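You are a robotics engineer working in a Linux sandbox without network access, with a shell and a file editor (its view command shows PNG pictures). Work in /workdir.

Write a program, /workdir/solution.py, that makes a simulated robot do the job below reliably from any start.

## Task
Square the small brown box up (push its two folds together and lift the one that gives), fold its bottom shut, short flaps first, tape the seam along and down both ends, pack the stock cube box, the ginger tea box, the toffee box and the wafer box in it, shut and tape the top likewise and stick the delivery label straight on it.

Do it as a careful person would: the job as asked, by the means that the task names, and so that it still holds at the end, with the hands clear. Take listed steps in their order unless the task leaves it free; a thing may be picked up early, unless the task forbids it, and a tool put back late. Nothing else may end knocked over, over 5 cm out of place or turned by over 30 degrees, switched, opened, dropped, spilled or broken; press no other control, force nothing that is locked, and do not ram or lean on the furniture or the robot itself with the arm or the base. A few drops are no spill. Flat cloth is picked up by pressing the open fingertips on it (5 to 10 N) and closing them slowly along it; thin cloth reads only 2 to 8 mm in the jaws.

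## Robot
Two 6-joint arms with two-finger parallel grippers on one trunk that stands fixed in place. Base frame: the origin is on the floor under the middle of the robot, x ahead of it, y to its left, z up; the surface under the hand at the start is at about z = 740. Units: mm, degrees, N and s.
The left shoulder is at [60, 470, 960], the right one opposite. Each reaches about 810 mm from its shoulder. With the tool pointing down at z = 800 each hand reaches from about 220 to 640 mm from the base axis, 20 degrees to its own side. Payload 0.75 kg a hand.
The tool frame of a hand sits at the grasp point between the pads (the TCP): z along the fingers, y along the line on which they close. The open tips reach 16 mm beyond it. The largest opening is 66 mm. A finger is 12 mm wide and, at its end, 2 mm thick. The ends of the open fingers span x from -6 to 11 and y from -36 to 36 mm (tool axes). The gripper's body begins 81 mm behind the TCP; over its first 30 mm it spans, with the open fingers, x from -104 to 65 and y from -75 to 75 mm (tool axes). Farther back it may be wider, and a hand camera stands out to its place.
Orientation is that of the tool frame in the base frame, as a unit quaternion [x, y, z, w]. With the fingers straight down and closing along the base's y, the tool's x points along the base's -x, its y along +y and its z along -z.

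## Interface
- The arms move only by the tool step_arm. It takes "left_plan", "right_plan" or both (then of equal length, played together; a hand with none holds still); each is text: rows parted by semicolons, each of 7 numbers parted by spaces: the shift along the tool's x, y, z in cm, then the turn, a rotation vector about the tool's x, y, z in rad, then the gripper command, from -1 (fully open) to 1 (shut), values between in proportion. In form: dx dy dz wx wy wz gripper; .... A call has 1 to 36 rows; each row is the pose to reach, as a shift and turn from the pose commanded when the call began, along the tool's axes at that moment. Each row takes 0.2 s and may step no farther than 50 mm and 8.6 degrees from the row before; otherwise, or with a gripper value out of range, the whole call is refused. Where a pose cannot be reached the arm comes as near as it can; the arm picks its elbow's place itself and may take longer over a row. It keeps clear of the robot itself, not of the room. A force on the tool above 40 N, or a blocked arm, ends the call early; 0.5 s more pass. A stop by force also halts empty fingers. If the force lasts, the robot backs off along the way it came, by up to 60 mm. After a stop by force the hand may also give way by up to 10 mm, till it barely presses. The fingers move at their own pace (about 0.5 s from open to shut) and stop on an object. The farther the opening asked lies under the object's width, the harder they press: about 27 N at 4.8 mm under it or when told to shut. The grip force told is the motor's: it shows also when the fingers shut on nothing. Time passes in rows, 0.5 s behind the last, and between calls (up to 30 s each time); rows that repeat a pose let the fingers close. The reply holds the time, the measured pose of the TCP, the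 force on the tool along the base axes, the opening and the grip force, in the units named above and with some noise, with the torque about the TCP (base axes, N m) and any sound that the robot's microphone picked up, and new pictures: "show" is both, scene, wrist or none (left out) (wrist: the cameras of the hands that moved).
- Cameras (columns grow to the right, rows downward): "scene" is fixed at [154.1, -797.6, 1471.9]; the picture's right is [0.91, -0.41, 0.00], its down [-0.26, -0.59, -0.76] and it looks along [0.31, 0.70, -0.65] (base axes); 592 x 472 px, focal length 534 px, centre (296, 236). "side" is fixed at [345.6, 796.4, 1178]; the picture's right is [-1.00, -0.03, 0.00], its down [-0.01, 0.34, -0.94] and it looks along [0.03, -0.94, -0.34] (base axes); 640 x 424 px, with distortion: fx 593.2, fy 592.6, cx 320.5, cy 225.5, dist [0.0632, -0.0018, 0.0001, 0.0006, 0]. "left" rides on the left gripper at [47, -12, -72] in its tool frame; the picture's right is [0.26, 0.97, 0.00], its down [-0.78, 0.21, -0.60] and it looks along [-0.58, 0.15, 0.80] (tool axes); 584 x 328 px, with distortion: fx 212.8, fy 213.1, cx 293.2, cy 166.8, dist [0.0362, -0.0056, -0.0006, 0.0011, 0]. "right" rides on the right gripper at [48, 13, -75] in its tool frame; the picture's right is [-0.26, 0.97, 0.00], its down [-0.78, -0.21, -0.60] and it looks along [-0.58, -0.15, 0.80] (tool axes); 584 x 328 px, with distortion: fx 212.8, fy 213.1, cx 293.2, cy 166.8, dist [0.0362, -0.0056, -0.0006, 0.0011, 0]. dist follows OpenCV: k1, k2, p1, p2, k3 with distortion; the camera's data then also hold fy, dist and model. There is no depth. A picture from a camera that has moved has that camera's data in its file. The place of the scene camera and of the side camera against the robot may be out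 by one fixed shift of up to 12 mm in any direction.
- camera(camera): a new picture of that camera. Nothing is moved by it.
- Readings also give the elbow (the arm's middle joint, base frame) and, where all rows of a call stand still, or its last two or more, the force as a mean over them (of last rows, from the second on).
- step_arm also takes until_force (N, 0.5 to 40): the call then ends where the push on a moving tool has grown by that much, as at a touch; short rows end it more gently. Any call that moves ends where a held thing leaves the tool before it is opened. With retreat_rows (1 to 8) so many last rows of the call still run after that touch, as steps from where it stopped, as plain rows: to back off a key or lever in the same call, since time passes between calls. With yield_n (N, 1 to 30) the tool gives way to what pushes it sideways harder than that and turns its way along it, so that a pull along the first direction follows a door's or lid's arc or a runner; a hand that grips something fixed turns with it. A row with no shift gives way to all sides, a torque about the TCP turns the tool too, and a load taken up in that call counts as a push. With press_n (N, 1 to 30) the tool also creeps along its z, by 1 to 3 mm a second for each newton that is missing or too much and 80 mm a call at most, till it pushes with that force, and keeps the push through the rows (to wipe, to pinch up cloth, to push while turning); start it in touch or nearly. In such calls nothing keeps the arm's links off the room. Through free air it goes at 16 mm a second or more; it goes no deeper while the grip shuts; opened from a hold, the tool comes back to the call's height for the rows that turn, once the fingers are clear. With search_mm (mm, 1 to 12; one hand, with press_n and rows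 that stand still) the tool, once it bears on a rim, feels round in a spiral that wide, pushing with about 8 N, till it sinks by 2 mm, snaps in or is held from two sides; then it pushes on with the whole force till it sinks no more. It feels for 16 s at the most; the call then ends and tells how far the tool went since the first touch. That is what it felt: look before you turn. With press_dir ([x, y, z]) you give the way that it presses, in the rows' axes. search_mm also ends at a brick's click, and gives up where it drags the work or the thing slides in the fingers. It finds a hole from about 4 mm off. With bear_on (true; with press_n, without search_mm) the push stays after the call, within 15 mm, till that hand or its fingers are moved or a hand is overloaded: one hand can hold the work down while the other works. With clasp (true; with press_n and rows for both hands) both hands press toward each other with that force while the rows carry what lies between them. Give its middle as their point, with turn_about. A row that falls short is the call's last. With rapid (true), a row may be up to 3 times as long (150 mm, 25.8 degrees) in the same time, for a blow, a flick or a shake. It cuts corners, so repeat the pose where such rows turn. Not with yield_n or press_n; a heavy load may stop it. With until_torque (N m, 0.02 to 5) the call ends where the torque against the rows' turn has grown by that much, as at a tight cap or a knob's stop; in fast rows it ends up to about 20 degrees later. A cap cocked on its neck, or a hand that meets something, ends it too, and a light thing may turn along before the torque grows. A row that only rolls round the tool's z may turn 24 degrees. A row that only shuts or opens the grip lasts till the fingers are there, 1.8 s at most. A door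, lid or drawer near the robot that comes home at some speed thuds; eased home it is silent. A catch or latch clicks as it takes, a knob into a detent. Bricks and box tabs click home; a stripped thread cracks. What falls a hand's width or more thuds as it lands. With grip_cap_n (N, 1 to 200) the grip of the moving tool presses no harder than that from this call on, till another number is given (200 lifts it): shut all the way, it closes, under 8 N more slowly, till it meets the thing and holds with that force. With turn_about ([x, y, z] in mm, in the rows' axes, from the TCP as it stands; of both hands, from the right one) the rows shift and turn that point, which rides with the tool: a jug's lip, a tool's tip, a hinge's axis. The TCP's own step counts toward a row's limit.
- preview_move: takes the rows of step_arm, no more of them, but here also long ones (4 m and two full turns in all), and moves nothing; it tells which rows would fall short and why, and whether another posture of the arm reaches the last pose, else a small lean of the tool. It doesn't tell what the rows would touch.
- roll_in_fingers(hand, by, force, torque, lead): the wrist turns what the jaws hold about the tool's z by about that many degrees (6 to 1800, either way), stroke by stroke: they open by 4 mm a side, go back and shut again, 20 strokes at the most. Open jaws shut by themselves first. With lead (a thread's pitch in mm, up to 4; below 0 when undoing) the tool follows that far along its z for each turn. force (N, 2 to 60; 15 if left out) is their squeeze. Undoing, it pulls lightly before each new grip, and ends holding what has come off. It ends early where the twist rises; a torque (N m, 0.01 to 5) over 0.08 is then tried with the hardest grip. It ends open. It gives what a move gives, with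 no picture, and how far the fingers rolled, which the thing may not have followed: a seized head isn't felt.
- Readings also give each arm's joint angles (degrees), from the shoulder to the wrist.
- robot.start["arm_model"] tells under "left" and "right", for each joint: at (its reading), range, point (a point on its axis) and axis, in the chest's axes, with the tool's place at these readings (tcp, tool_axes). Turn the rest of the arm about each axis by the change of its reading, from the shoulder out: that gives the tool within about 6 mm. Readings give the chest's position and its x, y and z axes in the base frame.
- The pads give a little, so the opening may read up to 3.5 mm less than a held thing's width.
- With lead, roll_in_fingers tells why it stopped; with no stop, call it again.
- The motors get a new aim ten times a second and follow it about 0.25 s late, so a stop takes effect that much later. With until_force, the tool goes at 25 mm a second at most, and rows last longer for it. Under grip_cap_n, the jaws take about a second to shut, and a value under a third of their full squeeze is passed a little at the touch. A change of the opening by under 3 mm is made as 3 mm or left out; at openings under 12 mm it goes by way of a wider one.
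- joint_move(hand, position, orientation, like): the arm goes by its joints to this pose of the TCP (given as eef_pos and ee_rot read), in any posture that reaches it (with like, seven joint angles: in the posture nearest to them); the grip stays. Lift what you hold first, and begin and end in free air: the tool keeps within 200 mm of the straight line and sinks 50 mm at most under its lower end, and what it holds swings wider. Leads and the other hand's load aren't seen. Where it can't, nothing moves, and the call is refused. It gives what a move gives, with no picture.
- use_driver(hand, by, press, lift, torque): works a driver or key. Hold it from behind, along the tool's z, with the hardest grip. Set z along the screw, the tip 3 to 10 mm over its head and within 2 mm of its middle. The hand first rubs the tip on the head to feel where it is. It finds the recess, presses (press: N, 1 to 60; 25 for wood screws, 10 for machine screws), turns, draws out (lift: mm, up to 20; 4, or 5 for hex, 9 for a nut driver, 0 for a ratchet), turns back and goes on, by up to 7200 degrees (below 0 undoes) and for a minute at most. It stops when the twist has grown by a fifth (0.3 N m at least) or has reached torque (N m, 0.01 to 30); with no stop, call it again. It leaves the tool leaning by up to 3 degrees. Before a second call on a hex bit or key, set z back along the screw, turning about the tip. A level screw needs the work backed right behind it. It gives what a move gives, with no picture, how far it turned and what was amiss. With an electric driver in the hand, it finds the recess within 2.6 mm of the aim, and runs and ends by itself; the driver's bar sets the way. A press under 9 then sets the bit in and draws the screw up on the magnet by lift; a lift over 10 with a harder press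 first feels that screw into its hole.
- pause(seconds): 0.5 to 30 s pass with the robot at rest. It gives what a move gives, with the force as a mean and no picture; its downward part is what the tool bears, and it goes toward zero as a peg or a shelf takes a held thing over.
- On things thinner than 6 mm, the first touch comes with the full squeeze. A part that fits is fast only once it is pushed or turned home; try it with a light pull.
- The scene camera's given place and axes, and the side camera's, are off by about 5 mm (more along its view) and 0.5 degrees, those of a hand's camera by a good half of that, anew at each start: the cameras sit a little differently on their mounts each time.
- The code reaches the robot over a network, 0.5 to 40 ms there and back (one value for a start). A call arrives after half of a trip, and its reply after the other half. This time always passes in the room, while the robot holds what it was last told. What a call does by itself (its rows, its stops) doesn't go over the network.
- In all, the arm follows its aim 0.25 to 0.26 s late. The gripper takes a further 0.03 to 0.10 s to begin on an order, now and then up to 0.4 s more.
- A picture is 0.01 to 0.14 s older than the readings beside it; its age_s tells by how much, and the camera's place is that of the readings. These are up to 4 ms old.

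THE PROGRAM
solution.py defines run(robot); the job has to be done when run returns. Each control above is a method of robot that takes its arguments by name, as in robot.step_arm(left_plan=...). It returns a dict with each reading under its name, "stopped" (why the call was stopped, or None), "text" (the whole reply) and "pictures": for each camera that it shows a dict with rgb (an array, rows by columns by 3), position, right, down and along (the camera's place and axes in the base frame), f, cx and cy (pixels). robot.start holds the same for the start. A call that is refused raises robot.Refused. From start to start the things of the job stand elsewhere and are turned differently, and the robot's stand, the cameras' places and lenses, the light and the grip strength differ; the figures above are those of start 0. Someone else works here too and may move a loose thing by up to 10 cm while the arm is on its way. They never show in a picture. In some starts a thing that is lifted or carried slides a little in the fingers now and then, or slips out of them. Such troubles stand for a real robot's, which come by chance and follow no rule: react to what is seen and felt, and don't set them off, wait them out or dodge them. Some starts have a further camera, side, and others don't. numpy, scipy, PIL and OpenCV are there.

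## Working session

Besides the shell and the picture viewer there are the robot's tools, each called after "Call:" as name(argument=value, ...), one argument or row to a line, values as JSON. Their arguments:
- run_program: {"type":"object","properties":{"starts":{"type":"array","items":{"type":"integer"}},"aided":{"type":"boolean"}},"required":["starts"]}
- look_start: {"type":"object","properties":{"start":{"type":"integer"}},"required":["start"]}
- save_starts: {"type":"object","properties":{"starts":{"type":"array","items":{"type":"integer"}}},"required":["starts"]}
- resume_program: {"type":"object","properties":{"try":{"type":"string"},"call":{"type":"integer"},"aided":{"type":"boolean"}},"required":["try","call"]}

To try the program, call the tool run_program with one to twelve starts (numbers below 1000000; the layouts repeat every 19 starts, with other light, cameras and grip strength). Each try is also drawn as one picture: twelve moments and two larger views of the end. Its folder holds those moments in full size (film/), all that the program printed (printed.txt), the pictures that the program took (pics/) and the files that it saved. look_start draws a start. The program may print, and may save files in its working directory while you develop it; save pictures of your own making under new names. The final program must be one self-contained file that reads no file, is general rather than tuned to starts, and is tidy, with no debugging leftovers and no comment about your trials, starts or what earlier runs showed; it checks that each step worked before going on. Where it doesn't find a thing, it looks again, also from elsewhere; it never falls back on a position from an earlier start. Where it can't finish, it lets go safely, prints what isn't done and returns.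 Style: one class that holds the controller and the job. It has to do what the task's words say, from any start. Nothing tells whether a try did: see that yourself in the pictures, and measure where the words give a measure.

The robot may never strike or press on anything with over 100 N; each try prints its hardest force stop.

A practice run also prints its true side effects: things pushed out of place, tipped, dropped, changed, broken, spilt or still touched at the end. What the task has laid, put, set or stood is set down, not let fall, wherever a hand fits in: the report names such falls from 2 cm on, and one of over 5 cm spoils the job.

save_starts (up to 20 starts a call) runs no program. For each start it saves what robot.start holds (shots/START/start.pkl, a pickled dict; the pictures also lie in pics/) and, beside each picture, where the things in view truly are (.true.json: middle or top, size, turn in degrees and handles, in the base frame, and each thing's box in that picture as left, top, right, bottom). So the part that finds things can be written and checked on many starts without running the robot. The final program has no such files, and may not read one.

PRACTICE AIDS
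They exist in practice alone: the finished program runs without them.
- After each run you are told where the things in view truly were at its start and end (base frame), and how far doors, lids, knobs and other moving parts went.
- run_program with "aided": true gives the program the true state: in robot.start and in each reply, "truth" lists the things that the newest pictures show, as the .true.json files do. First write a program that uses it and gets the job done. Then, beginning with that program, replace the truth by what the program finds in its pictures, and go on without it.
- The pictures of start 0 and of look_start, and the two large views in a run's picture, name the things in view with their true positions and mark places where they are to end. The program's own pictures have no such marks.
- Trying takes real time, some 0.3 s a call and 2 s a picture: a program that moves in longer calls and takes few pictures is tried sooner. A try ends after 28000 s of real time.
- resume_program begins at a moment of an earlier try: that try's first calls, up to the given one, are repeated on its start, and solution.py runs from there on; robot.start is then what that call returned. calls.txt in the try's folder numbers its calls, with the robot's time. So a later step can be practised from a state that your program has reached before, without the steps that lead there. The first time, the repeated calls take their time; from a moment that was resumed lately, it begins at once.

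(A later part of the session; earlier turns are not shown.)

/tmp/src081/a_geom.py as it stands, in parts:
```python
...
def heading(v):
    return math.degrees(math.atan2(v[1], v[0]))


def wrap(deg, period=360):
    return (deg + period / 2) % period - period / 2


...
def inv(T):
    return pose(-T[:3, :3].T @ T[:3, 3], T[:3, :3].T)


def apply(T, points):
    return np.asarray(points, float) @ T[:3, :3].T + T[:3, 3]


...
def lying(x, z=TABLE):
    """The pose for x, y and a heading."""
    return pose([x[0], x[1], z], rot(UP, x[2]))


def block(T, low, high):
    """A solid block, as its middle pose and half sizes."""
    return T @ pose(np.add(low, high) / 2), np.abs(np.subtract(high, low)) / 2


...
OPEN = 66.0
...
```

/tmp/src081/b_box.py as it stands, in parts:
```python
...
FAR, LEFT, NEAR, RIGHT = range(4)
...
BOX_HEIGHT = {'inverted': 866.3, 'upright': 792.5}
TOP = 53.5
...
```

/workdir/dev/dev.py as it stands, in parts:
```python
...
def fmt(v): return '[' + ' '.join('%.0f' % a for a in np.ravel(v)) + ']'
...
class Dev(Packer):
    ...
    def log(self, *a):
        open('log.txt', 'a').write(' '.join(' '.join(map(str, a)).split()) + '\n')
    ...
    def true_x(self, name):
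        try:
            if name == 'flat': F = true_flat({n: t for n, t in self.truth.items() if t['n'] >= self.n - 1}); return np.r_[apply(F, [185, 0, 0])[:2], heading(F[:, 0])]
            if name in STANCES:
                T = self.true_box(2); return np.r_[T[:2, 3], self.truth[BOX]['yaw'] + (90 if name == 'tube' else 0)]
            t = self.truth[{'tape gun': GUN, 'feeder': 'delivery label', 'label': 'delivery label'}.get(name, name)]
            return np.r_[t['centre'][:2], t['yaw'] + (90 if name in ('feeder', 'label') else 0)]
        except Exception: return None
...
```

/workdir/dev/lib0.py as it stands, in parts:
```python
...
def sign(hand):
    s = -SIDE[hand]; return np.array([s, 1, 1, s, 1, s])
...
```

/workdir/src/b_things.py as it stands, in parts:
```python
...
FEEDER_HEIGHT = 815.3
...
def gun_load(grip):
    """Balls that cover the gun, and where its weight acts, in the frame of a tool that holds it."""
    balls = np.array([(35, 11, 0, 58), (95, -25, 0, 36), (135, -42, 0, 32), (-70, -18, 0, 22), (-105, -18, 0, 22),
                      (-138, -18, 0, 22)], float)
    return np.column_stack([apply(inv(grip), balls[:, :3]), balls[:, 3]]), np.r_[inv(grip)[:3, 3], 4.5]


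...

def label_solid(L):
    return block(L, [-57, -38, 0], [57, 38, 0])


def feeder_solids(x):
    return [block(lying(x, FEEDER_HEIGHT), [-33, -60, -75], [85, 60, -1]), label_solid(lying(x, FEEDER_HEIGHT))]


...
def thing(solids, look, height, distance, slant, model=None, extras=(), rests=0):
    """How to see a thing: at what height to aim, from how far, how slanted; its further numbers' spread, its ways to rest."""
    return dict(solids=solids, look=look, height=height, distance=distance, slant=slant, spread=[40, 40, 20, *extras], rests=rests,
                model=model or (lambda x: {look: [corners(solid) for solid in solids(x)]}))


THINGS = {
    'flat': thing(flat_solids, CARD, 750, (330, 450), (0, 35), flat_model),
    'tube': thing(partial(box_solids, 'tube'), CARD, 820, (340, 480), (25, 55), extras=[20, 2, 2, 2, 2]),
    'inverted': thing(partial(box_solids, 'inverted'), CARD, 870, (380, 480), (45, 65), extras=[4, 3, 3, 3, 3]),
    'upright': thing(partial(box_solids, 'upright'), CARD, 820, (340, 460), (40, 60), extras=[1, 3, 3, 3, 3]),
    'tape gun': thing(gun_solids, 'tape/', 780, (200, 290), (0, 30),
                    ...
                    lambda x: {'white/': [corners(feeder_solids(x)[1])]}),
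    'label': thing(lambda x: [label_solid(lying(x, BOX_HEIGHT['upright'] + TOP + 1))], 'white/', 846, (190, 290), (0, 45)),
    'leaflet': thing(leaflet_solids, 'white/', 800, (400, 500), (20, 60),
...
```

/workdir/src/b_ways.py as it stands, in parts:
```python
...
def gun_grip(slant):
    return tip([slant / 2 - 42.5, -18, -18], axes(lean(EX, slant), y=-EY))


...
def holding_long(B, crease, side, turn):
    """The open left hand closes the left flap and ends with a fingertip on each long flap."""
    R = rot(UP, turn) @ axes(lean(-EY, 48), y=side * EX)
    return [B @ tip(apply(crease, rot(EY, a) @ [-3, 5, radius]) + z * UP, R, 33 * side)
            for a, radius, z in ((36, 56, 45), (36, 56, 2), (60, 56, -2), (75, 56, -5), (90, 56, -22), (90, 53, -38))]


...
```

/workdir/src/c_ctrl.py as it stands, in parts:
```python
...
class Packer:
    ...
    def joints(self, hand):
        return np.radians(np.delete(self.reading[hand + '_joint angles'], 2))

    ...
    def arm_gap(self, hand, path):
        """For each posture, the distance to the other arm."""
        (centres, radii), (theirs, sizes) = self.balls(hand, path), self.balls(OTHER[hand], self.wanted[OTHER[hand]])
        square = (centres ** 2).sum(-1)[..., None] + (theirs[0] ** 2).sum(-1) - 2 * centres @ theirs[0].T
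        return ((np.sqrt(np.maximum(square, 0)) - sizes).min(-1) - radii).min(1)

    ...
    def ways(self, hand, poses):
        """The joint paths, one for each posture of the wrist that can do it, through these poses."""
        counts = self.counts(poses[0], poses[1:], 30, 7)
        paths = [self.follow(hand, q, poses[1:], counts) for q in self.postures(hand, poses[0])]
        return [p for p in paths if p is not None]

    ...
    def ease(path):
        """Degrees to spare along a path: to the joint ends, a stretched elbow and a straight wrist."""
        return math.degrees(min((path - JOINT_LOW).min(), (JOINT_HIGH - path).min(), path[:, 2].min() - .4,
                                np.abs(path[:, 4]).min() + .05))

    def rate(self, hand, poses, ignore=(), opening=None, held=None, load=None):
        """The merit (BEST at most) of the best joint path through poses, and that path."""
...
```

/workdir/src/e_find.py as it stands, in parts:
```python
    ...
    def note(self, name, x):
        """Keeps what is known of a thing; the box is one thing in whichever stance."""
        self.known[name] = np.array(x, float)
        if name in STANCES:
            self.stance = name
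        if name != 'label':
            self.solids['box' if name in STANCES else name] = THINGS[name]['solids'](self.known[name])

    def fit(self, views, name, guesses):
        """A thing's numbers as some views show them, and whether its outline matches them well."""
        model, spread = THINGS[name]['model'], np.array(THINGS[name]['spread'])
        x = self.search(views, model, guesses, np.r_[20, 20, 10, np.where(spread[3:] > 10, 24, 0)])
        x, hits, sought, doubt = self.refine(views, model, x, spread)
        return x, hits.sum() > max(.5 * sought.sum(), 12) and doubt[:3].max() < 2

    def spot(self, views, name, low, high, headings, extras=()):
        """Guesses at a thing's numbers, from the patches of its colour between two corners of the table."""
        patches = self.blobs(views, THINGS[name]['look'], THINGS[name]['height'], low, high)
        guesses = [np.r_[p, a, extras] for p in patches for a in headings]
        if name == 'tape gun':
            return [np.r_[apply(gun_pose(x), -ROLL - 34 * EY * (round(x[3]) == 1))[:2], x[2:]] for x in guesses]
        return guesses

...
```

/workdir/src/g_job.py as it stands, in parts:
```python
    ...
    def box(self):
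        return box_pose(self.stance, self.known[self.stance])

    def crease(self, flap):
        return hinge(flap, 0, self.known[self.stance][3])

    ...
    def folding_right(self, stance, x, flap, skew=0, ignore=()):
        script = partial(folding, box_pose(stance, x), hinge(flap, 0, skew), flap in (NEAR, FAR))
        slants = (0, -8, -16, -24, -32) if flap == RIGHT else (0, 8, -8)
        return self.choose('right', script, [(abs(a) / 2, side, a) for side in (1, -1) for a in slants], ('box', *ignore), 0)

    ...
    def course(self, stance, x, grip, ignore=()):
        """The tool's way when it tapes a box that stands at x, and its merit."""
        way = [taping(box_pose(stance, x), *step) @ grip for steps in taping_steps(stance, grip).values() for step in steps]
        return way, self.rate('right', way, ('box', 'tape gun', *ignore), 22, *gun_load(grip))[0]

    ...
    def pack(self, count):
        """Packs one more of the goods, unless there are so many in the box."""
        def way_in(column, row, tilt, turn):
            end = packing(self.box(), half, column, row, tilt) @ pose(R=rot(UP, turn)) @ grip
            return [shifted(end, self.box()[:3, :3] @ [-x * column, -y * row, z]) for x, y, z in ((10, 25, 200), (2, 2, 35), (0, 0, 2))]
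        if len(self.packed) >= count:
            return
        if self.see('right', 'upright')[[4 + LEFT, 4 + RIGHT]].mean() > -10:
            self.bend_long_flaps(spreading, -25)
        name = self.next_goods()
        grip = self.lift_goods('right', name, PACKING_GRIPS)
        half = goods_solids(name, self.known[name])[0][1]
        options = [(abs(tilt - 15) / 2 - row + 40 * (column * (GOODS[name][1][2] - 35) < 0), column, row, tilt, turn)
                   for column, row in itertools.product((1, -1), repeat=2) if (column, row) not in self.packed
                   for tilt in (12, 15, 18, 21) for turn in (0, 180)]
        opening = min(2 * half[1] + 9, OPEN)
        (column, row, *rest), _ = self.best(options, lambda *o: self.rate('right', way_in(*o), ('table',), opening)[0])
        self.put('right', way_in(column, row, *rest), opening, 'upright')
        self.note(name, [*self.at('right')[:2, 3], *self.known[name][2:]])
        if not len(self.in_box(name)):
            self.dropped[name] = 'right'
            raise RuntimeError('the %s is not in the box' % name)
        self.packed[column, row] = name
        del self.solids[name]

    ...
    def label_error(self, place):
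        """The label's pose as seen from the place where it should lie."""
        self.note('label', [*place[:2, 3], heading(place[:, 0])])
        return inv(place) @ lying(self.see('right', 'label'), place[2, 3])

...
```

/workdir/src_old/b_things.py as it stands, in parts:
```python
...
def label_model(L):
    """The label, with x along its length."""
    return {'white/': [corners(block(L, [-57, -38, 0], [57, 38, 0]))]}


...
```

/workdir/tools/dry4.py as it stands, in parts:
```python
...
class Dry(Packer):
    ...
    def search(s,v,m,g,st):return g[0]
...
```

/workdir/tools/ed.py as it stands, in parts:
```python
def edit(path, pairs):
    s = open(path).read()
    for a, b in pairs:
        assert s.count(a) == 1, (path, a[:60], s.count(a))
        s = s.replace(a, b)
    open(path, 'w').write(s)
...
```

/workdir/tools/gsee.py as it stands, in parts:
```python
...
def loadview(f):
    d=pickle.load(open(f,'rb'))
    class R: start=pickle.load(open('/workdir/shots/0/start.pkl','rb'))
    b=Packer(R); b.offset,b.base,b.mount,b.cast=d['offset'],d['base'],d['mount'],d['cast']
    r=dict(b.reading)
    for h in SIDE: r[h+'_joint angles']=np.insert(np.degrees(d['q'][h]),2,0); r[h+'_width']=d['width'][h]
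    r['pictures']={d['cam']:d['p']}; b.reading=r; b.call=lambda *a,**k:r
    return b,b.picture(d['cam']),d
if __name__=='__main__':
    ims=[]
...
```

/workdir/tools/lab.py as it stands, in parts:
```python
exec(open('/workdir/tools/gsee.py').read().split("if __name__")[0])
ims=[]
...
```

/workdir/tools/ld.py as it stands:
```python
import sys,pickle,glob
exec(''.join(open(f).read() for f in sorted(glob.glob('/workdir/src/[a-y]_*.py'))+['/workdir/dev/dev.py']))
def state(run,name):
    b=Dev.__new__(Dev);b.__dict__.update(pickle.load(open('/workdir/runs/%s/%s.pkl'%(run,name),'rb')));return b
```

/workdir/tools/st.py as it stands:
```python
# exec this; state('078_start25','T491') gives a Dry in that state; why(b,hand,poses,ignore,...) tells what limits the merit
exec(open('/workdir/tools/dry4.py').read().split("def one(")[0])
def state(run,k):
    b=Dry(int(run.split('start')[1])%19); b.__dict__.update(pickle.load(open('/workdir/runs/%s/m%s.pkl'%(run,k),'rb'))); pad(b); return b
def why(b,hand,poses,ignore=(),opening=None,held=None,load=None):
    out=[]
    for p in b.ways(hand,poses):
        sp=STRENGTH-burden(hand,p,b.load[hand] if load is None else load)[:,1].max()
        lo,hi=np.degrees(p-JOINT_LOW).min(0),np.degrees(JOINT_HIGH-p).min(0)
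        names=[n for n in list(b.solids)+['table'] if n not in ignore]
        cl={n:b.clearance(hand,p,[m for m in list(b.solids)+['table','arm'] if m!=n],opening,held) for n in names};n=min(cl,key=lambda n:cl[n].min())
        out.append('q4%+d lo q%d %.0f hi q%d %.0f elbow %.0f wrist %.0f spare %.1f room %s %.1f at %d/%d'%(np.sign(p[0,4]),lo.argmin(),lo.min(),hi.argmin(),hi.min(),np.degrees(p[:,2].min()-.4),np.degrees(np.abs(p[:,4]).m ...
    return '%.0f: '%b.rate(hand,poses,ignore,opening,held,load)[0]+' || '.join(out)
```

View /workdir/view/a.png

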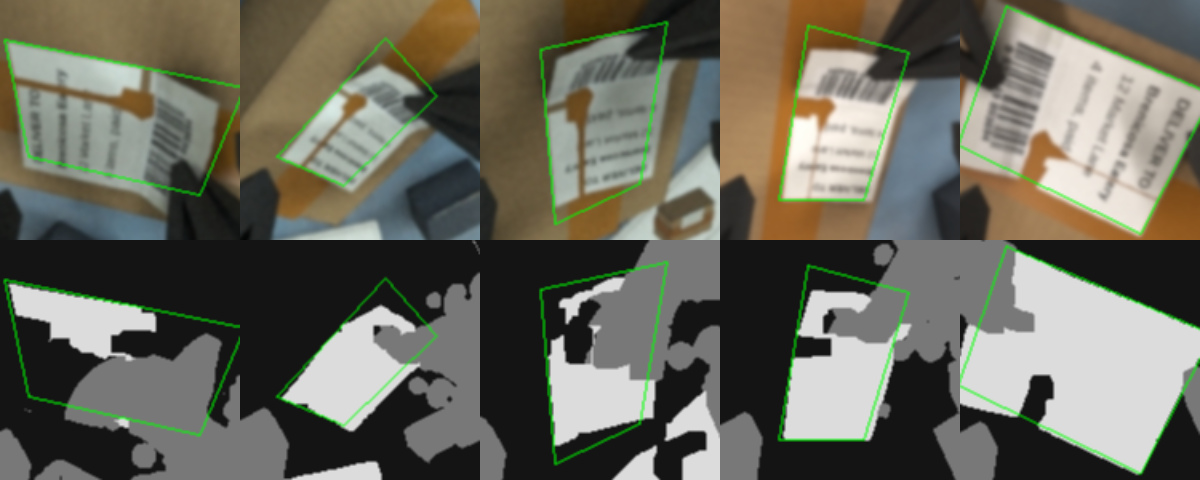

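```bash
cd /workdir && cat > tools/lab2.py <<'EOF'
exec(open('/workdir/tools/gsee.py').read().split("if __name__")[0])
import re
D=[]
for lg in sorted(glob.glob('/workdir/runs/0[78][19]_*/log.txt')):
    if '071' in lg:continue
    for l in open(lg):
        m=re.match(r'fit (\d+) (\S*)label_error',l)
        if m:
            b,v,d=loadview(lg.replace('log.txt','%03d.pk'%int(m[1])));t=[t for t in d['truth'] if t['name']=='delivery label']
            if t:D.append((b,v,d,t[0],'lay' in m[2],lg.split('/')[-2][-2:]+':'+m[1]))
def bent(look,knee):
    def model(x):
        L=lying(x,BOX_HEIGHT['upright']+TOP+1)
        return {look:[apply(L,[(u,y,z) for u,z in (end,(knee,0)) for y in(-38,38)]) for end in((57,0),(-57+x[3]/6,x[3]))]}
    return model
for name,look,knee,sp in(('flat','white/',0,.01),('flat grey','white grey/',0,.01),('bent0','white/',0,10),('bent0 grey','white grey/',0,10),('bent-15 grey','white grey/',-15,10),('bent15 grey','white grey/',15,10),('bent0 table','white grey table/',0,10)):
    THINGS['label'].update(model=bent(look,knee),look=look,spread=[40,40,20,sp]);R=[]
    for b,v,d,t,held,n in D:
        x0=np.r_[d['known']['label'],12*(sp>1)*held];g=[x0]+b.spot([v],'label',x0[:2]-130,x0[:2]+130,x0[2]+np.r_[-20,0,20],x0[3:])
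        x,sure=b.fit([v],'label',g);R.append([held,sure,*(x[:2]-t['centre'][:2]),wrap(x[2]-t['yaw']-90,180),x[3]])
    R=np.array(R,float)
    for h in(1,0):
        r=R[R[:,0]==h];s=r[r[:,1]>0];print(name,'held' if h else 'laid',len(s),'/',len(r),'yaw rms %.1f max %.1f'%(np.sqrt((s[:,4]**2).mean()),np.abs(s[:,4]).max()),'pos max %.0f'%np.abs(s[:,2:4]).max(),'lift %.0f+-%.0f'%(s[:,5].mean(),s[:,5].std()),end=' | ')
    print()
EOF
python3 tools/lab2.py
```

```text
flat held 41 / 56 yaw rms 1.5 max 4.6 pos max 16 lift 0+-0 | flat laid 19 / 19 yaw rms 0.5 max 1.0 pos max 13 lift 0+-0 | 
flat grey held 42 / 56 yaw rms 1.3 max 4.7 pos max 17 lift 0+-0 | flat grey laid 19 / 19 yaw rms 0.5 max 1.0 pos max 13 lift 0+-0 | 
bent0 held 49 / 56 yaw rms 2.4 max 5.1 pos max 13 lift 18+-9 | bent0 laid 19 / 19 yaw rms 0.5 max 1.0 pos max 13 lift 2+-3 | 
bent0 grey held 52 / 56 yaw rms 2.2 max 4.9 pos max 13 lift 18+-9 | bent0 grey laid 19 / 19 yaw rms 0.5 max 1.0 pos max 13 lift 2+-3 | 
bent-15 grey held 55 / 56 yaw rms 1.4 max 3.3 pos max 13 lift 19+-8 | bent-15 grey laid 19 / 19 yaw rms 0.5 max 1.0 pos max 13 lift 2+-3 | 
bent15 grey held 52 / 56 yaw rms 2.9 max 6.2 pos max 13 lift 17+-8 | bent15 grey laid 19 / 19 yaw rms 0.5 max 1.0 pos max 13 lift 2+-3 | 
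bent0 table held 44 / 56 yaw rms 2.2 max 4.9 pos max 13 lift 19+-8 | bent0 table laid 9 / 19 yaw rms 0.5 max 0.8 pos max 13 lift 1+-3 | 
```

```bash
cd /workdir && cat > /tmp/e1.py <<'EOF'
exec(open('/workdir/tools/ed.py').read())
edit('/workdir/src/b_things.py', [("""def label_solid(L):
    return block(L, [-57, -38, 0], [57, 38, 0])
""", """def label_model(x):
    \"\"\"The label on the box; x[3] tells how far its pinched end is bent up.\"\"\"
    L, ends = lying(x, BOX_HEIGHT['upright'] + TOP + 1), ((57, 0), (x[3] / 6 - 57, x[3]))
    return {'white grey/': [apply(L, [(u, y, z) for u, z in (end, (-16, 0)) for y in (-38, 38)]) for end in ends]}
"""), ("""    return [block(lying(x, FEEDER_HEIGHT), [-33, -60, -75], [85, 60, -1]), label_solid(lying(x, FEEDER_HEIGHT))]
""", """    \"\"\"The feeder, and the label on it.\"\"\"
    L = lying(x, FEEDER_HEIGHT)
    return [block(L, [-33, -60, -75], [85, 60, -1]), block(L, [-57, -38, 0], [57, 38, 0])]
"""), ("""thing(lambda x: [label_solid(lying(x, BOX_HEIGHT['upright'] + TOP + 1))], 'white/', 846, (190, 290), (0, 45)),""",
"""thing(lambda x: [], 'white grey/', 846, (190, 290), (0, 45), label_model, [10]),""")])
edit('/workdir/src/e_find.py', [("""        if name != 'label':
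            self.solids[""", """        self.solids[""")])
edit('/workdir/src/g_job.py', [("heading(place[:, 0])])", "heading(place[:, 0]), 12])")])
EOF
python3 /tmp/e1.py; grep -n label_solid src/*; grep -h "label lies" runs/081*/printed.txt | tr '\n' ' '; for s in 58 64; do grep "SAW label\|SAW upright" runs/081_start$s/log.txt | tail -5 | cut -c1-100; done; grep -n TROUBLE runs/081_start64/log.txt | cut -c1-200
```

```text
The label lies 12 mm and 3 degrees off its place. The label lies 3 mm and 1 degrees off its place. The label lies 0 mm and 1 degrees off its place. The label lies 13 mm and 2 degrees off its place. The label lies 2 mm and 2 degrees off its place. The label lies 4 mm and 3 degrees off its place. The label lies 4 mm and 1 degrees off its place. The label lies 1 mm and 1 degrees off its place. The label lies 4 mm and 1 degrees off its place. The label lies 1 mm and 0 degrees off its place. SAW upright [346 -116 -34 -0 90 91 89 91] error [2 -0 -1]
SAW label [347 -128 -37] error [7 -7 0]
SAW upright [348 -118 -34 -1 89 91 89 91] error [2 -1 -0]
SAW label [343 -115 -34] error [4 -3 1]
SAW label [337 -112 -37] error [2 -2 0]
SAW upright [361 -124 -32 -1 90 91 90 92] error [0 6 -0]
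SAW label [370 -131 -35] error [7 2 0]
SAW upright [361 -123 -32 -0 90 91 90 92] error [0 8 0]
SAW label [355 -119 -34] error [1 6 -1]
SAW label [350 -116 -34] error [0 7 0]
166:TROUBLE 156 shut and tape its bottom RuntimeError('the short flaps do not stay folded') ['seal:1972', 'shut:1804', 'fold_in:1780', 'fold_short_flaps:1771']
```

```bash
cd /workdir && ./lg 081_start64 62 175 'fit|travel|settle|jaws' | cut -c1-175
```

```text
62 square:1578 L [308 -66 761] e[-1 12 -18] F[-2 10 -2] R [351 -270 916] e[6 1 11] F[0 -5 22] lw 90 small [331 -187 751] y-79 t5 stock [333 51 754] y-91 t0
63 square:1579 R [350 -269 915] e[6 4 13] F[-1 -3 32]
64 square:1582 L [286 40 873] e[-1 0 -4] F[3 -4 -2] lw 84 small [331 -186 742] y-79 t0
65 square:1583 R [349 -306 923] e[-1 0 -3] F[0 2 -2] lw 78 small [332 -215 742] y-80 t0
66 square:1583 R [353 -323 971] e[-1 0 -3] F[1 0 -3] lw 76
SAW tube [335 -226 10 13 1 0 1 0] error [-1 6 0]
MARK 2 call 69
72 stand_up:1597 R [242 -254 894] e[-2 0 -1] F[0 1 2]
74 stand_up:1601 R [299 -188 1022] e[0 0 -2] F[-2 -3 -2] w2.6 bbf -1 lw 95 small [364 -69 907] y173 t81
75 stand_up:1601 R [313 -175 982] e[4 4 20] F[4 0 29] w2.6 bbf -5 btf -2 lw 84 small [427 -72 897] y150 t88
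77 stand_up:1603 R [327 -190 1035] e[0 0 -4] F[0 1 -3] w50.0
SAW inverted [402 -143 -33 11 1 -1 3 1] error [3 5 1]
MARK 3 call 79
SAW inverted [398 -142 -33 10 1 2 2 1] error [-1 6 1]
83 slide/tow:1649 R [349 -200 977] e[0 -1 -1] F[1 0 2] w50.0
85 slide/tow:1651 R [310 -173 976] e[1 0 -2] F[4 4 0] w2.6 bbf 1 btf -1 lw 70 small [428 -86 867] y147 t90
87 slide/tow:1653 R [310 -171 1049] e[0 0 -4] F[1 0 -3] w50.3
SAW inverted [366 -125 -34 18 1 3 2 3] error [1 8 -1]
91 fold_short_flaps/fold:1749 R [265 -49 999] e[0 0 -1] F[0 1 2]
92 fold_short_flaps/fold:1750 R [300 -90 911] e[1 1 9] F[-1 -1 14] bbf -6 bw 102 ftf 2 rbf 35 rw 78 small [452 -121 877] y147 t89
93 fold_in/fold_short_flaps:1765 R [307 -102 1026] e[0 -1 -4] F[0 0 -2] lw 78 rbf 21 small [461 -132 866] y147 t90
SAW inverted [407 -182 -32 13 1 2 68 2] error [1 5 1]
97 slide/tow:1649 R [357 -237 977] e[0 -1 -1] F[-1 1 2] w49.6
99 slide/tow:1651 R [292 -196 978] e[2 -1 0] F[4 3 1] w3.0 small [400 -92 866] y147 t90
101 slide/tow:1653 R [291 -195 1050] e[-1 -1 -4] F[0 0 -2] w50.3
SAW inverted [345 -142 -32 14 1 1 20 1] error [3 5 1]
106 slide/clasp:1625 L [349 -21 839] e[-1 2 -2] F[-4 4 1] R [241 -195 847] e[-1 -2 -2] F[-1 -3 3]
108 slide/clasp:1627 L [346 -32 840] e[1 1 -1] F[-4 4 3] R [248 -183 847] e[0 0 -1] F[-2 -4 2] lw 76 small [401 -91 866] y147 t90
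109 slide/clasp:1628 L [363 22 896] e[-2 1 -5] F[4 -5 -3] R [243 -199 907] e[0 -1 -2] F[1 0 -2] bbf -4 lw 74 small [409 -71 866] y147 t90
SAW inverted [349 -117 -32 16 2 5 22 1] error [-2 7 1]
113 fold_short_flaps/fold:1749 R [457 -187 999] e[0 -1 -1] F[0 0 2]
114 fold_short_flaps/fold:1750 R [423 -146 911] e[3 0 9] F[0 -1 14] fbf -5 lbf 31 lw 80 small [370 -24 866] y150 t90
115 fold_in/fold_short_flaps:1765 R [410 -136 1025] e[-2 1 -5] F[-3 -3 -3] lbf 24 lw 83 small [362 -14 866] y151 t90 stock [334 53 755] y-92 t0
SAW inverted [314 -69 -29 5 68 0 22 3] error [-3 8 0]
119 slide/tow:1649 R [275 -130 978] e[0 1 0] F[0 1 2] w50.0
121 slide/tow:1651 R [331 -163 976] e[-1 -1 -2] F[-3 -3 -1] w2.6 lw 93 small [395 -32 867] y151 t89
123 slide/tow:1653 R [335 -159 1049] e[1 -1 -4] F[-2 -4 -2] w49.6
SAW inverted [360 -96 -27 0 24 -3 22 2] error [-1 5 1]
128 slide/clasp:1625 L [377 10 843] e[-1 2 -3] F[-4 4 1] R [288 -173 847] e[-1 -1 -2] F[-2 -2 2] w65.5
130 slide/clasp:1627 L [377 0 845] e[4 2 -1] F[-4 6 2] R [294 -162 847] e[0 -2 -2] F[-4 -4 2] w65.5 lw 80 small [416 -43 866] y153 t90
131 slide/clasp:1628 L [399 -9 900] e[-2 0 -6] F[-1 0 -2] R [260 -216 907] e[-1 -1 -2] F[2 0 -2] w65.5 bw 107 rw 73 small [423 -89 866] y147 t90
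SAW inverted [357 -127 -32 9 22 0 25 -1] error [-8 15 1]
137 fold_short_flaps/fold:1749 R [254 -56 999] e[1 -1 0] F[0 -1 2]
138 fold_short_flaps/fold:1750 R [294 -89 911] e[1 2 9] F[0 0 16] bbf -5 bw 100 rbf 31 rw 80 small [447 -109 869] y147 t90
139 fold_in/fold_short_flaps:1765 R [304 -101 1027] e[1 -1 -3] F[0 1 -3] lw 80 rbf 24 small [452 -115 866] y148 t90
SAW inverted [400 -167 -31 11 24 0 68 1] error [-2 6 1]
143 slide/tow:1649 R [352 -226 977] e[0 -1 -1] F[0 1 2] w50.0
145 slide/tow:1651 R [299 -194 978] e[1 -1 0] F[4 4 1] w2.6 small [401 -85 866] y148 t89
147 slide/tow:1653 R [299 -192 1050] e[0 0 -3] F[0 0 -2] w49.6
SAW inverted [347 -137 -31 11 24 -2 20 0] error [-1 8 1]
152 fold_short_flaps/fold:1749 R [456 -204 999] e[0 -1 -1] F[0 0 1]
153 fold_short_flaps/fold:1750 R [418 -168 910] e[3 0 8] F[0 1 14] lbf 32 lw 89 small [350 -41 866] y151 t90
154 fold_in/fold_short_flaps:1765 R [405 -158 1026] e[-1 1 -4] F[0 0 -3] lbf 26 rw 90 small [344 -32 866] y153 t90
SAW inverted [306 -94 -27 -1 68 -4 20 0] error [-3 7 0]
TROUBLE 156 shut and tape its bottom RuntimeError('the short flaps do not stay folded') ['seal:1972', 'shut:1804', 'fold_in:1780', 'fold_short_flaps:1771']
MARK T157 call 157
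SAW inverted [309 -98 -27 2 20 -3 24 2] error [0 3 0]
163 slide/tow:1649 R [274 -165 977] e[0 0 -1] F[0 1 2] w50.0
165 slide/tow:1651 R [323 -190 977] e[-2 -1 -1] F[-3 -3 0] w2.6 bbf 0 small [390 -60 866] y153 t90
167 slide/tow:1653 R [326 -189 1050] e[1 -1 -3] F[0 0 -2] w50.3
SAW inverted [354 -124 -24 2 27 -3 24 1] error [-1 5 2]
171 fold_short_flaps/fold:1749 R [238 -69 1000] e[-1 0 0] F[0 1 2]
172 fold_short_flaps/fold:1750 R [289 -93 905] e[2 -1 3] F[3 0 6] bw 93 rbf 128 rw 87 small [394 -57 869] y156 t90
173 fold_in/fold_short_flaps:1765 R [300 -100 1027] e[1 -1 -3] F[0 -1 -2] rbf 65 small [393 -56 866] y156 t90
SAW inverted [359 -120 -23 4 27 -2 68 0] error [0 6 1]
```

```bash
cd /workdir && cat > tools/skew.py <<'EOF'
import re,glob,sys
for d in sorted(sum((glob.glob('/workdir/runs/%s_*/log.txt'%r) for r in sys.argv[1:]),[])):
    o=[];x=None;ang={}
    for l in open(d):
        m=re.match(r'SAW (inverted|upright|tube) \[(.*?)\]',l)
        if m:
            x=m[2].split();st=m[1]
            if st=='tube':o.append('tube%s'%x[3])
        if re.match(r'\d+ \S*fold_short_flaps/fold/move',l) and st=='inverted' and re.search(r'R \[\S+ \S+ 9[01]\d\]',l):
            a=re.findall(r'([rl])bf (\d+)',l);o.append('s%s/%s:%s'%(x[3],ang.get('w'),','.join(p+q for p,q in a)))
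        m=re.search(r' [lr]w (\d+)',l)
        if m:ang['w']=90-int(m[1])
    print(d.split('/')[-2].replace('start',''),*o)
EOF
python3 tools/skew.py 078 079 081; grep -n "^def folding" -A16 src/b_ways.py | cut -c1-170; grep -n "CREEP" src/b_box.py;  grep -n "^def squaring_lift" -A26 src/b_ways.py | cut -c1-170
```

```text
078_21 tube15
078_22 tube18
078_25 tube14
078_28 tube14
078_29 tube12
078_32 tube16
078_36 tube14
079_21 tube15 s15/13:r118 s7/3:l31 s4/3:l115
079_25 tube18 s12/12:r115 s6/3:l117
079_28 tube13 s11/9:r132 s4/3:l129
079_38 tube14 s8/7:r127 s4/3:l126
079_42 tube12 s11/10:r124 s5/3:l128
079_46 tube12 s11/9:r127 s4/3:l127
079_49 tube13 s11/10:r124 s5/3:l122
079_50 tube13 s11/10:r122 s4/3:l126
079_52 tube12 s11/10:r130 s5/3:l128
079_53 tube13 s18/18:r122 s5/3:l125
079_54 tube15 s12/10:r122 s3/3:l126
079_56 tube15 s11/10:r132 s3/3:l130
081_58 tube14 s11/8:r127 s4/3:l121
081_59 tube13 s12/12:r124 s4/3:l124
081_60 tube15 s9/8:r121 s4/3:l123
081_62 tube14 s10/10:r126 s4/3:l125
081_64 tube13 s18/20:r35 s16/16:l31 s9/17:r31 s11/10:l32 s2/0:r128 s6/4:l127
081_65 tube14 s10/10:r124 s4/3:l121
081_67 tube13 s10/9:r122 s3/3:l118
081_68 tube15 s12/11:r124 s4/3:l122
081_70 tube14 s13/12:r121 s5/3:l132
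081_73 tube14 s12/10:r121 s5/3:l126
081_74 tube13 s13/12:r120 s3/3:l121
081_75 tube12 s11/11:r123 s3/3:l121
98:def folding(B, crease, short, side, slant):
99-    """The shut hand folds a flap by bearing on its edge with the fingers' flank; a short one far past level.
100-
101-    The flank slopes so much that it presses the light box down more than it pushes it away.
102-    """
103-    steps = [(a, 36, sink, 77) for a, sink in ((-3, -40), (-3, -4), (3, 8), (15, 8), (30, 6), (45, 5), (60, 4))]
104-    steps += [(76, 18, 3, 76)] + ([(92, 5, 2, 72), (112, 5, 2, 68), (130, 5, 2, 66)] if short else [(91, -15, 8, 74)])
105-    poses = []
106-    for angle, tilt, sink, radius in steps:
107-        point = rot(EY, angle) @ [0, 0 if short else -55, radius] - rot(EY, max(angle, tilt + 23)) @ [4.5, 0, 22] - sink * UP
108-        poses.append(B @ crease @ tip(point, rot(EY, tilt) @ axes(lean(EY, slant), y=side * EX)))
109-    return poses
110-
111-
112:def folding_level(B, crease, along, turn):
113-    """The open left hand, nearly level, folds the left flap by its edge and draws back."""
114-    steps = [(-4, 4, -35), (-4, 4, -4), (0, 5, 8), (15, 11, 9), (30, 16, 7), (45, 19, 6), (60, 23, 5), (76, 27, 4),
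115-             (92, 31, 4), (76, 27, 4), (60, 23, 5), (50, 20, -20), (25, 30, -55)]
116-    return [B @ crease @ pose(rot(EY, a) @ [0, along, 76] - sink * UP, rot(UP, turn) @ axes(lean(EX, 90 - pitch), x=UP))
117-            @ pose([13.5, 0, 6]) for a, pitch, sink in steps]
118-
119-
120-def holding_short(B):
121-    """The open right hand holds both short flaps down: a tip on the far one, a flank on the near one.
122-
123-    It comes down heeled over, so that its body passes inside the right flap.
124-    """
125-    return [B @ tip([x, -41, z], rot(EX, -heel) @ axes(lean(EX, 25), x=EY), 33)
126-            for x, z, heel in ((52, 170, 5), (52, 80, 10), (48, 42, 10), (48, 42, 0))]
127-
128-
9:CREEP = np.array([0, -10, -5])      # how the light, empty box shifts while its short flaps pull it square
69:def squaring_lift(x, slant, y, side):
70-    """The open right hand pushes the right fold and lifts it, then both tips bend the tube past square.
71-
72-    The carton only buckles open if it is pushed right at the crease: one tip lies on it and so sets the height of the other.
73-    """
74-    def arc(angle, pivot, radius, height=0.0):
75-        return pivot + radius * cos(angle), height + (radius - height) * sin(angle)
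76-    steps = [(383, 70), (383, 3.5), (358, 3.5), *[arc(a, 209, 150, 3.5) for a in (6, 12, 20)], arc(30, 207, 150, 3.5),
77-             arc(45, 211, 150, 3.5), arc(60, 211, 150, 3.5), arc(75, 242, 148), arc(90, 268, 146), arc(90, 270, 142),
78-             arc(105, 272, 139), arc(120, 274, 140), arc(135, 276, 142),
79-             *[arc(a, 275, 152) for a in (125, 113, 101, 90)], (300, 160), (320, 215)]
80-    F = lying(x) @ pose([-191, 0, 0])
81-    return [F @ tip([u, y, z], axes(lean(-EX, slant if k < 7 else 6), y=side * EX), 33 * side) for k, (u, z) in enumerate(steps)]
82-
83-
84-def squared(x):
85-    """The tube that squaring makes of a flat carton."""
86-    return np.r_[apply(lying(x), [4, 0, 0])[:2], x[2] + 90, 13, np.zeros(4)]
87-
88-
89-def standing_up(x, B, along, slant, side):
90-    """A pinch on the upper one of the tube's bottom flaps, and the way that stands the tube at B by it."""
91-    L, flap = box_pose('tube', x), hinge(RIGHT, 0, x[3]) @ pose([0, along, 30])
92-    lifting, hanging = (flap @ pose(R=rot(EY, a)) @ tip([0, 0, 0], axes(lean(-EY, slant), y=side * EX)) for a in (-18, 0))
93-    way = [(L, 880, 0), (between(L, B, .4), 935, .5), (B, 925, 1), (B, B[2, 3], 1)]
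94-    way = [pose([*T[:2, 3], z], T[:3, :3]) @ between(lifting, hanging, share) for T, z, share in way]
95-    return [back(L @ lifting, 65), L @ lifting, *way, back(way[-1], 80)]
```

```bash
cd /workdir && (python3 tools/dry4.py > /tmp/dry.txt 2>&1 &) ; ./lg 081_start60 82 118 'settle|jaws' | cut -c1-190; grep -h "stopped in" runs/081*/log.txt runs/079*/log.txt | grep -v "held thing" | cut -c1-150
```

```text
82 fold_short_flaps/fold:1749 R [242 -55 999] e[0 0 -1] F[0 0 2]
83 fold_short_flaps/fold:1750 R [287 -88 903] e[2 -1 0] F[1 -1 5] bbf -1 lw 87 rbf 121 small [381 -66 866] y147 t90
84 fold_in/fold_short_flaps:1765 R [298 -96 1026] e[2 -1 -4] F[0 1 -2] rbf 61 small [383 -68 866] y147 t90
85 go_to_any/travel:997 R [192 -324 1105] e[0 0 -1] F[1 2 2] w65.5
fit 86 see/fit:1202 [ 347.3 -120.7 -31.9 4.5 1.9 3.1 68. 1.3] hits [119] of [130] doubt 0.4
SAW inverted [347 -121 -32 4 2 3 68 1] error [10 9 1]
87 reach/travel:1010 R [455 -187 1034] e[-1 1 -2] F[-4 -4 -2]
88 fold_short_flaps/fold:1749 R [455 -186 998] e[-1 1 -2] F[0 0 2]
89 fold_short_flaps/fold:1750 R [411 -154 904] e[-2 2 1] F[-1 2 6] lbf 123 small [388 -69 869] y147 t90
90 fold_in/fold_short_flaps:1765 R [402 -147 1025] e[0 0 -5] F[-1 0 -3] lbf 62 small [387 -70 866] y147 t90
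91 go_to_any/travel:997 R [197 -305 1116] e[0 0 -2] F[2 1 3]
fit 92 see/fit:1202 [ 347.1 -123. -31.9 1.8 68. 2.1 68. 3.5] hits [109] of [122] doubt 0.5
SAW inverted [347 -123 -32 2 68 2 68 4] error [5 10 1]
93 reach/travel:1010 L [380 -54 1039] e[0 1 -2] F[-6 4 -1]
94 reach/travel:1010 R [391 -167 1078] e[1 2 -2] F[-2 -4 -2]
95 reach/travel:1010 R [337 -169 1035] e[0 -1 -2] F[-3 -4 -1]
96 shut/fold_in:1785 R [336 -168 948] e[-1 0 0] F[0 0 3] w65.8 rbf 64
97 shut/fold_in:1786 R [334 -168 910] e[0 -2 1] F[4 3 2] w65.8 bbf -5 lbf 96 rbf 91 small [376 -64 867] y147 t90
98 shut/fold_in:1787 R [335 -168 907] e[1 -2 2] F[2 0 6] w65.8 lbf 99 rbf 93
99 shut/fold_in:1788 L [378 -54 1010] e[-2 1 0] F[1 -1 1]
100 shut/fold_in:1789 L [351 -106 988] e[4 2 13] F[-4 7 8] btf 3 fbf 32 small [375 -66 866] y147 t90
101 shut/fold_in:1790 R [297 -144 1026] e[-1 0 -3] F[0 0 -2] bbf -1 lbf 88 rbf 81
102 shut/fold_in:1791 L [342 -118 975] e[2 0 15] F[-3 4 7] w65.8 fbf 46 rbf 84
103 shut/fold_in:1793 L [358 -91 1041] e[0 0 -9] F[-4 4 -3] btf 0 fbf 38 rbf 83 small [376 -61 866] y147 t90
104 shut/fold_in:1794 L [328 97 1077] e[1 -2 -3] F[4 -3 1]
105 go_to_any/travel:997 R [206 -206 1121] e[1 3 -1] F[1 2 1] ftf 2
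106 go_to_any/travel:997 R [211 -282 1093] e[1 -1 1] F[2 2 1]
fit 107 see/fit:1202 [ 337.1 -113.8 -32.7 2.4 85. 39.6 85. 5.7] hits [102] of [122] doubt 0.6
SAW inverted [337 -114 -33 2 85 40 85 6] error [6 9 0]
108 reach/travel:1010 R [322 -217 1036] e[-1 -1 -2] F[-3 -5 -1]
109 shut/fold:1749 R [321 -215 1002] e[-1 1 0] F[1 0 1]
110 shut/fold:1750 R [359 -161 933] e[1 0 7] F[0 2 8] bbf 90 btf -2 fbf 30 lw 90 rbf 90 small [376 -54 866] y145 t90
111 reach/travel:1010 L [335 -72 1020] e[0 0 -2] F[0 -1 2]
112 seal/shut:1812 L [328 -97 933] e[5 -6 38] F[2 0 20] fbf 90 lbf 90
113 seal/shut:1813 R [326 -211 1023] e[0 0 -3] F[1 -1 -2] btf 0 ftf 0 small [375 -57 866] y145 t90
114 seal/shut/<genexpr>/see/go_to_any/travel:997 R [189 -282 1066] e[0 2 -1] F[0 3 3] w65.8
fit 115 seal/shut/<genexpr>/see/fit:1202 [ 337.5 -110.2 -33.9 -0.3 89.7 90. 89.9 91.1] hits [138] of [143] doubt 0.5
SAW inverted [337 -110 -34 0 90 90 90 91] error [6 10 1]
116 go_to_any/travel:997 R [373 -484 947] e[-3 -1 0] F[-3 0 -1] w65.8
fit 117 see/fit:1202 [ 428. -498. 20.4] hits [89] of [99] doubt 0.4
SAW tape gun [428 -498 20] error [9 7 0]
118 reach/travel:1010 R [394 -532 876] e[-1 -2 0] F[0 0 2] w43.8
> 212 stopped in row 8 (left hand): the force on the tool passed its limit at 45 N (the readings are from after the stop) (hand on the other arm); the
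TROUBLE 214 shut and tape its bottom RuntimeError('a move was stopped in row 8 (left hand): the force on the tool passed its limit at 45 N (the readin
> 199 stopped in row 23 (left hand): the force on the tool passed its limit at 46 N (the readings are from after the stop); the commanded pose is now 
TROUBLE 201 shut and tape its bottom Trouble('a move was stopped in row 23 (left hand): the force on the tool passed its limit at 46 N (the readings a
> 336 stopped in row 24 (right hand): the arm was blocked; the commanded pose is now the measured one
TROUBLE 338 shut and tape its bottom Trouble('a move was stopped in row 24 (right hand): the arm was blocked; the commanded pose is now the measured o
> 162 stopped in row 22 (left hand): the force on the tool passed its limit at 43 N (the readings are from after the stop); the commanded pose is now 
TROUBLE 164 shut and tape its bottom Trouble('a move was stopped in row 22 (left hand): the force on the tool passed its limit at 43 N (the readings a
```

```bash
cd /workdir && ./lg 081_start60 196 214 'settle|jaws' | cut -c1-190; ./lg 081_start60 126 133 | cut -c1-150; python3 - <<'EOF'
exec(open('/workdir/tools/st.py').read())
b=state('081_start60','T139');print(b.seat,b.known['inverted'],b.bench)
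way=b.course('inverted',b.known['inverted'],b.grip)[0]
print(why(b,'right',way,('box','tape gun'),22,*gun_load(b.grip)))
for d in ([0,0,0],[0,-10,0],[10,0,0],[0,0,3],[0,-20,0],[18,-20,3],[0,10,0]):
    x=b.known['inverted'].copy();x[:3]+=d
    for g in (b.grip,gun_grip(15),gun_grip(11),gun_grip(7)):
        print(d,[(int(np.sign(p[0,4])),int(np.degrees(np.abs(p[:,4]).min())),int(b.ease(p))) for p in b.ways('right',b.course('inverted',x,g)[0])],end=' | ')
    print()
EOF
```

```text
196 let_go:2069 L [330 -34 1004] e[2 1 0] F[0 0 -2] bbf 52 fbf 52 lbf 88 rbf 88 small [382 -36 866] y144 t90
198 go_to_any/travel:997 L [300 448 1092] e[0 -2 2] F[3 0 3]
199 go_to_any/travel:997 R [299 -451 1090] e[-1 -1 0] F[0 1 -2]
200 go_to_any/travel:997 R [184 -269 1068] e[0 -1 1] F[2 2 2]
fit 201 see/fit:1202 [353.1 -97.8 -35.5 11.3 89.9 89.1 89.8 91.5] hits [78] of [138] doubt 1.0
SAW inverted [353 -98 -36 11 90 89 90 92] error [17 -1 0]
202 go_to_any/travel:997 R [500 -250 955] e[-1 0 2] F[-3 -2 0]
204 go_to_any/travel:997 R [528 -240 996] e[-1 -1 3] F[-4 -3 -1]
206 go_to_any/travel:997 R [546 -267 1026] e[-1 0 3] F[-6 -3 -2]
TAPED 1 False
208 reach/travel:1010 R [324 -191 1038] e[1 -1 1] F[0 0 1]
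209 shut/fold:1749 R [322 -193 1003] e[-1 -2 2] F[1 1 2]
210 shut/fold:1750 R [362 -136 932] e[1 0 7] F[1 2 5] bbf 90 lbf 90 rbf 90 small [384 -31 866] y144 t90
211 reach/travel:1010 L [379 -50 1032] e[17 14 10] F[-3 26 7] w65.5 small [389 -39 867] y144 t90
212 seal/shut:1812 L [381 -53 1030] e[32 30 135] F[-4 4 2] btf 4 small [391 -45 871] y144 t90
> 212 stopped in row 8 (left hand): the force on the tool passed its limit at 45 N (the readings are from after the stop) (hand on the other arm)
213 shut/anchor:970 L [381 -53 1031] e[0 0 1] F[0 2 3]
214 shut/anchor:970 R [369 -148 933] e[7 -12 9] F[2 -10 5] small [391 -43 870] y144 t90
TROUBLE 214 shut and tape its bottom RuntimeError('a move was stopped in row 8 (left hand): the force on the tool passed its limit at 45 N (the readings are from after the stop) (hand on the
MARK T215 call 215
126 tape/take_gun:1879 R [401 -590 855] e[-1 -2 -2] F[0 1 -6] w23.4 red t [433 -572 855] y5 t63
127 tape/take_gun:1879 R [400 -590 885] e[-3 -1 -2] F[0 0 -8] w23.4 red t [432 -572 887] y6 t68
128 reach/travel:1010 R [532 -278 1163] e[1 2 -7] F[5 0 -4] w21.7 red t [531 -253 1195] y43 t65
129 reach/travel:1010 R [473 -300 1144] e[1 2 -6] F[5 0 -3] w21.7 red t [482 -298 1102] y99 t94
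130 reach/travel:1010 R [471 -293 1166] e[1 0 -4] F[-4 -1 -5] w21.7 red t [481 -288 1124] y99 t97
131 reach/travel:1010 R [593 -278 1009] e[-1 -1 -5] F[-5 0 -3] w21.7 red t [580 -258 973] y139 t93
133 reach/travel:1010 R [488 -328 1177] e[0 3 -7] F[3 2 -4] w21.7 red t [506 -329 1138] y73 t105
[-10.3  -8.1   0.3  11.6   0.8] [ 337.5 -110.2  -33.9   -0.3   89.7   90.    89.9   91.1] [ 355. -130.  -34.]
-999: 
[0, 0, 0] [] | [0, 0, 0] [(-1, 6, 9)] | [0, 0, 0] [(-1, 13, 16)] | [0, 0, 0] [(-1, 19, 22)] | 
[0, -10, 0] [] | [0, -10, 0] [(-1, 6, 9)] | [0, -10, 0] [(-1, 13, 16)] | [0, -10, 0] [(-1, 19, 22)] | 
[10, 0, 0] [] | [10, 0, 0] [(-1, 7, 9)] | [10, 0, 0] [(-1, 13, 16)] | [10, 0, 0] [(-1, 19, 22)] | 
[0, 0, 3] [] | [0, 0, 3] [(-1, 7, 10)] | [0, 0, 3] [(-1, 13, 16)] | [0, 0, 3] [(-1, 18, 21)] | 
[0, -20, 0] [] | [0, -20, 0] [(-1, 6, 9)] | [0, -20, 0] [(-1, 13, 16)] | [0, -20, 0] [(-1, 19, 21)] | 
[18, -20, 3] [(-1, 7, 9)] | [18, -20, 3] [(-1, 10, 13)] | [18, -20, 3] [(-1, 15, 18)] | [18, -20, 3] [(-1, 17, 20)] | 
[0, 10, 0] [] | [0, 10, 0] [(-1, 7, 9)] | [0, 10, 0] [(-1, 13, 16)] | [0, 10, 0] [(-1, 20, 23)] | 
```

```bash
cd /workdir && grep -n "^def holding_long" -A12 src/b_ways.py | cut -c1-170; python3 - <<'EOF'
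exec(open('/workdir/tools/st.py').read())
b=state('081_start60','T215');print('gap at hit',b.arm_gap('left',b.joints('left')))
for st in('inverted','upright'):
  for x in ([353,-98,-36,11],[353,-98,-36,0],[337,-110,-34,0],[355,-130,-31,0],[355,-130,-42,0],[355,-130,-20,0],[385,-130,-31,0],[355,-165,-31,0],[325,-130,-31,0]):
    x=np.r_[x,85,43,85,5.];b.note(st,x);b.wanted['right']=np.radians([20,0,120,0,60,0])
    way,m=b.folding_right(st,x,RIGHT,x[3]);p=b.rate('right',way,('box',),0)[1];b.wanted['right']=p[-1];b.opening['right']=0;b.opening['left']=OPEN
    o=[]
    for side in(1,-1):
        for turn in(38,46,54):
            mm,pp=b.rate('left',holding_long(b.box(),b.crease(LEFT),side,turn),('box',),OPEN)
            o.append('%d/%s'%(mm,'%.0f'%b.arm_gap('left',pp).min() if pp is not None else '-'))
    print(st,fmt(x[:4]),'right m%d'%m,fmt(np.degrees(p[-1])),'x',fmt(10*(inv(b.box())@way[-1])[:3,0]),o)
EOF
```

```text
129:def holding_long(B, crease, side, turn):
130-    """The open left hand closes the left flap and ends with a fingertip on each long flap."""
131-    R = rot(UP, turn) @ axes(lean(-EY, 48), y=side * EX)
132-    return [B @ tip(apply(crease, rot(EY, a) @ [-3, 5, radius]) + z * UP, R, 33 * side)
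133-            for a, radius, z in ((36, 56, 45), (36, 56, 2), (60, 56, -2), (75, 56, -5), (90, 56, -22), (90, 53, -38))]
134-
135-
136-def holding_aside(start, B, turn):
137-    """The left hand leaves the seam to the gun and holds the box beside it."""
138-    R = rot(UP, turn) @ axes(lean(-EY, 55), y=np.sign(start[:3, 1] @ B[:3, 0]) * EX)
139-    return [start, shifted(start, 50 * UP)] + [B @ tip([40 - turn, 59 + turn / 8, TOP + z], R) for z in (25, -38)]
140-
141-
gap at hit [-2.5]
inverted [353 -98 -36 11] right m7 [62 16 103 -42 60 -55] x [8 -1 5] ['26/-13', '26/-15', '26/-18', '25/-14', '25/-12', '25/-16']
inverted [353 -98 -36 0] right m13 [60 15 104 -42 58 -56] x [8 -1 5] ['26/2', '26/-6', '26/-15', '25/-3', '25/-7', '25/-14']
inverted [337 -110 -34 0] right m14 [57 9 109 -33 52 -66] x [9 -1 4] ['26/9', '26/-0', '26/-11', '25/7', '25/3', '20/-8']
inverted [355 -130 -31 0] right m14 [47 8 109 -19 47 92] x [-10 1 -3] ['26/23', '26/21', '26/12', '25/23', '25/21', '13/14']
inverted [355 -130 -42 0] right m14 [59 12 109 -42 60 -52] x [8 -1 5] ['26/2', '26/-6', '26/-15', '25/-3', '25/-7', '25/-14']
inverted [355 -130 -20 0] right m24 [49 8 111 -28 43 91] x [-9 1 -4] ['26/12', '26/10', '26/2', '23/11', '-999/-', '26/6']
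inverted [385 -130 -31 0] right m17 [48 11 106 -30 48 101] x [-9 1 -4] ['26/12', '26/10', '26/2', '25/11', '25/9', '18/6']
inverted [355 -165 -31 0] right m15 [39 4 113 -4 47 74] x [-10 0 -1] ['26/30', '26/30', '26/20', '25/35', '25/33', '-999/-']
inverted [325 -130 -31 0] right m15 [51 4 114 -20 47 97] x [-10 1 -3] ['26/23', '26/21', '26/12', '25/23', '25/21', '-999/-']
upright [353 -98 -36 11] right m16 [46 18 108 2 40 -99] x [10 -0 0] ['26/17', '26/15', '24/13', '25/18', '25/17', '24/15']
upright [353 -98 -36 0] right m16 [44 18 108 3 40 -102] x [10 -0 0] ['26/35', '26/28', '22/21', '25/41', '25/35', '23/25']
upright [337 -110 -34 0] right m20 [43 16 112 4 39 75] x [-10 0 0] ['26/40', '26/40', '19/31', '25/44', '25/44', '19/35']
upright [355 -130 -31 0] right m21 [38 17 111 7 40 65] x [-10 0 0] ['26/40', '25/40', '20/31', '25/44', '25/44', '18/35']
upright [355 -130 -42 0] right m21 [40 15 114 2 37 81] x [-10 0 0] ['26/40', '26/40', '26/31', '25/44', '25/44', '25/35']
upright [355 -130 -20 0] right m22 [37 19 107 11 43 51] x [-10 0 0] ['23/40', '18/40', '23/31', '23/44', '-999/-', '23/35']
upright [385 -130 -31 0] right m21 [41 19 108 -6 38 -102] x [10 -0 1] ['26/28', '26/22', '23/15', '25/31', '25/25', '23/17']
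upright [355 -165 -31 0] right m24 [34 14 116 9 38 59] x [-10 0 0] ['26/40', '26/40', '25/31', '25/44', '25/44', '1/35']
upright [325 -130 -31 0] right m23 [41 13 116 6 37 68] x [-10 0 0] ['26/40', '23/40', '17/31', '25/44', '23/44', '-999/-']
```

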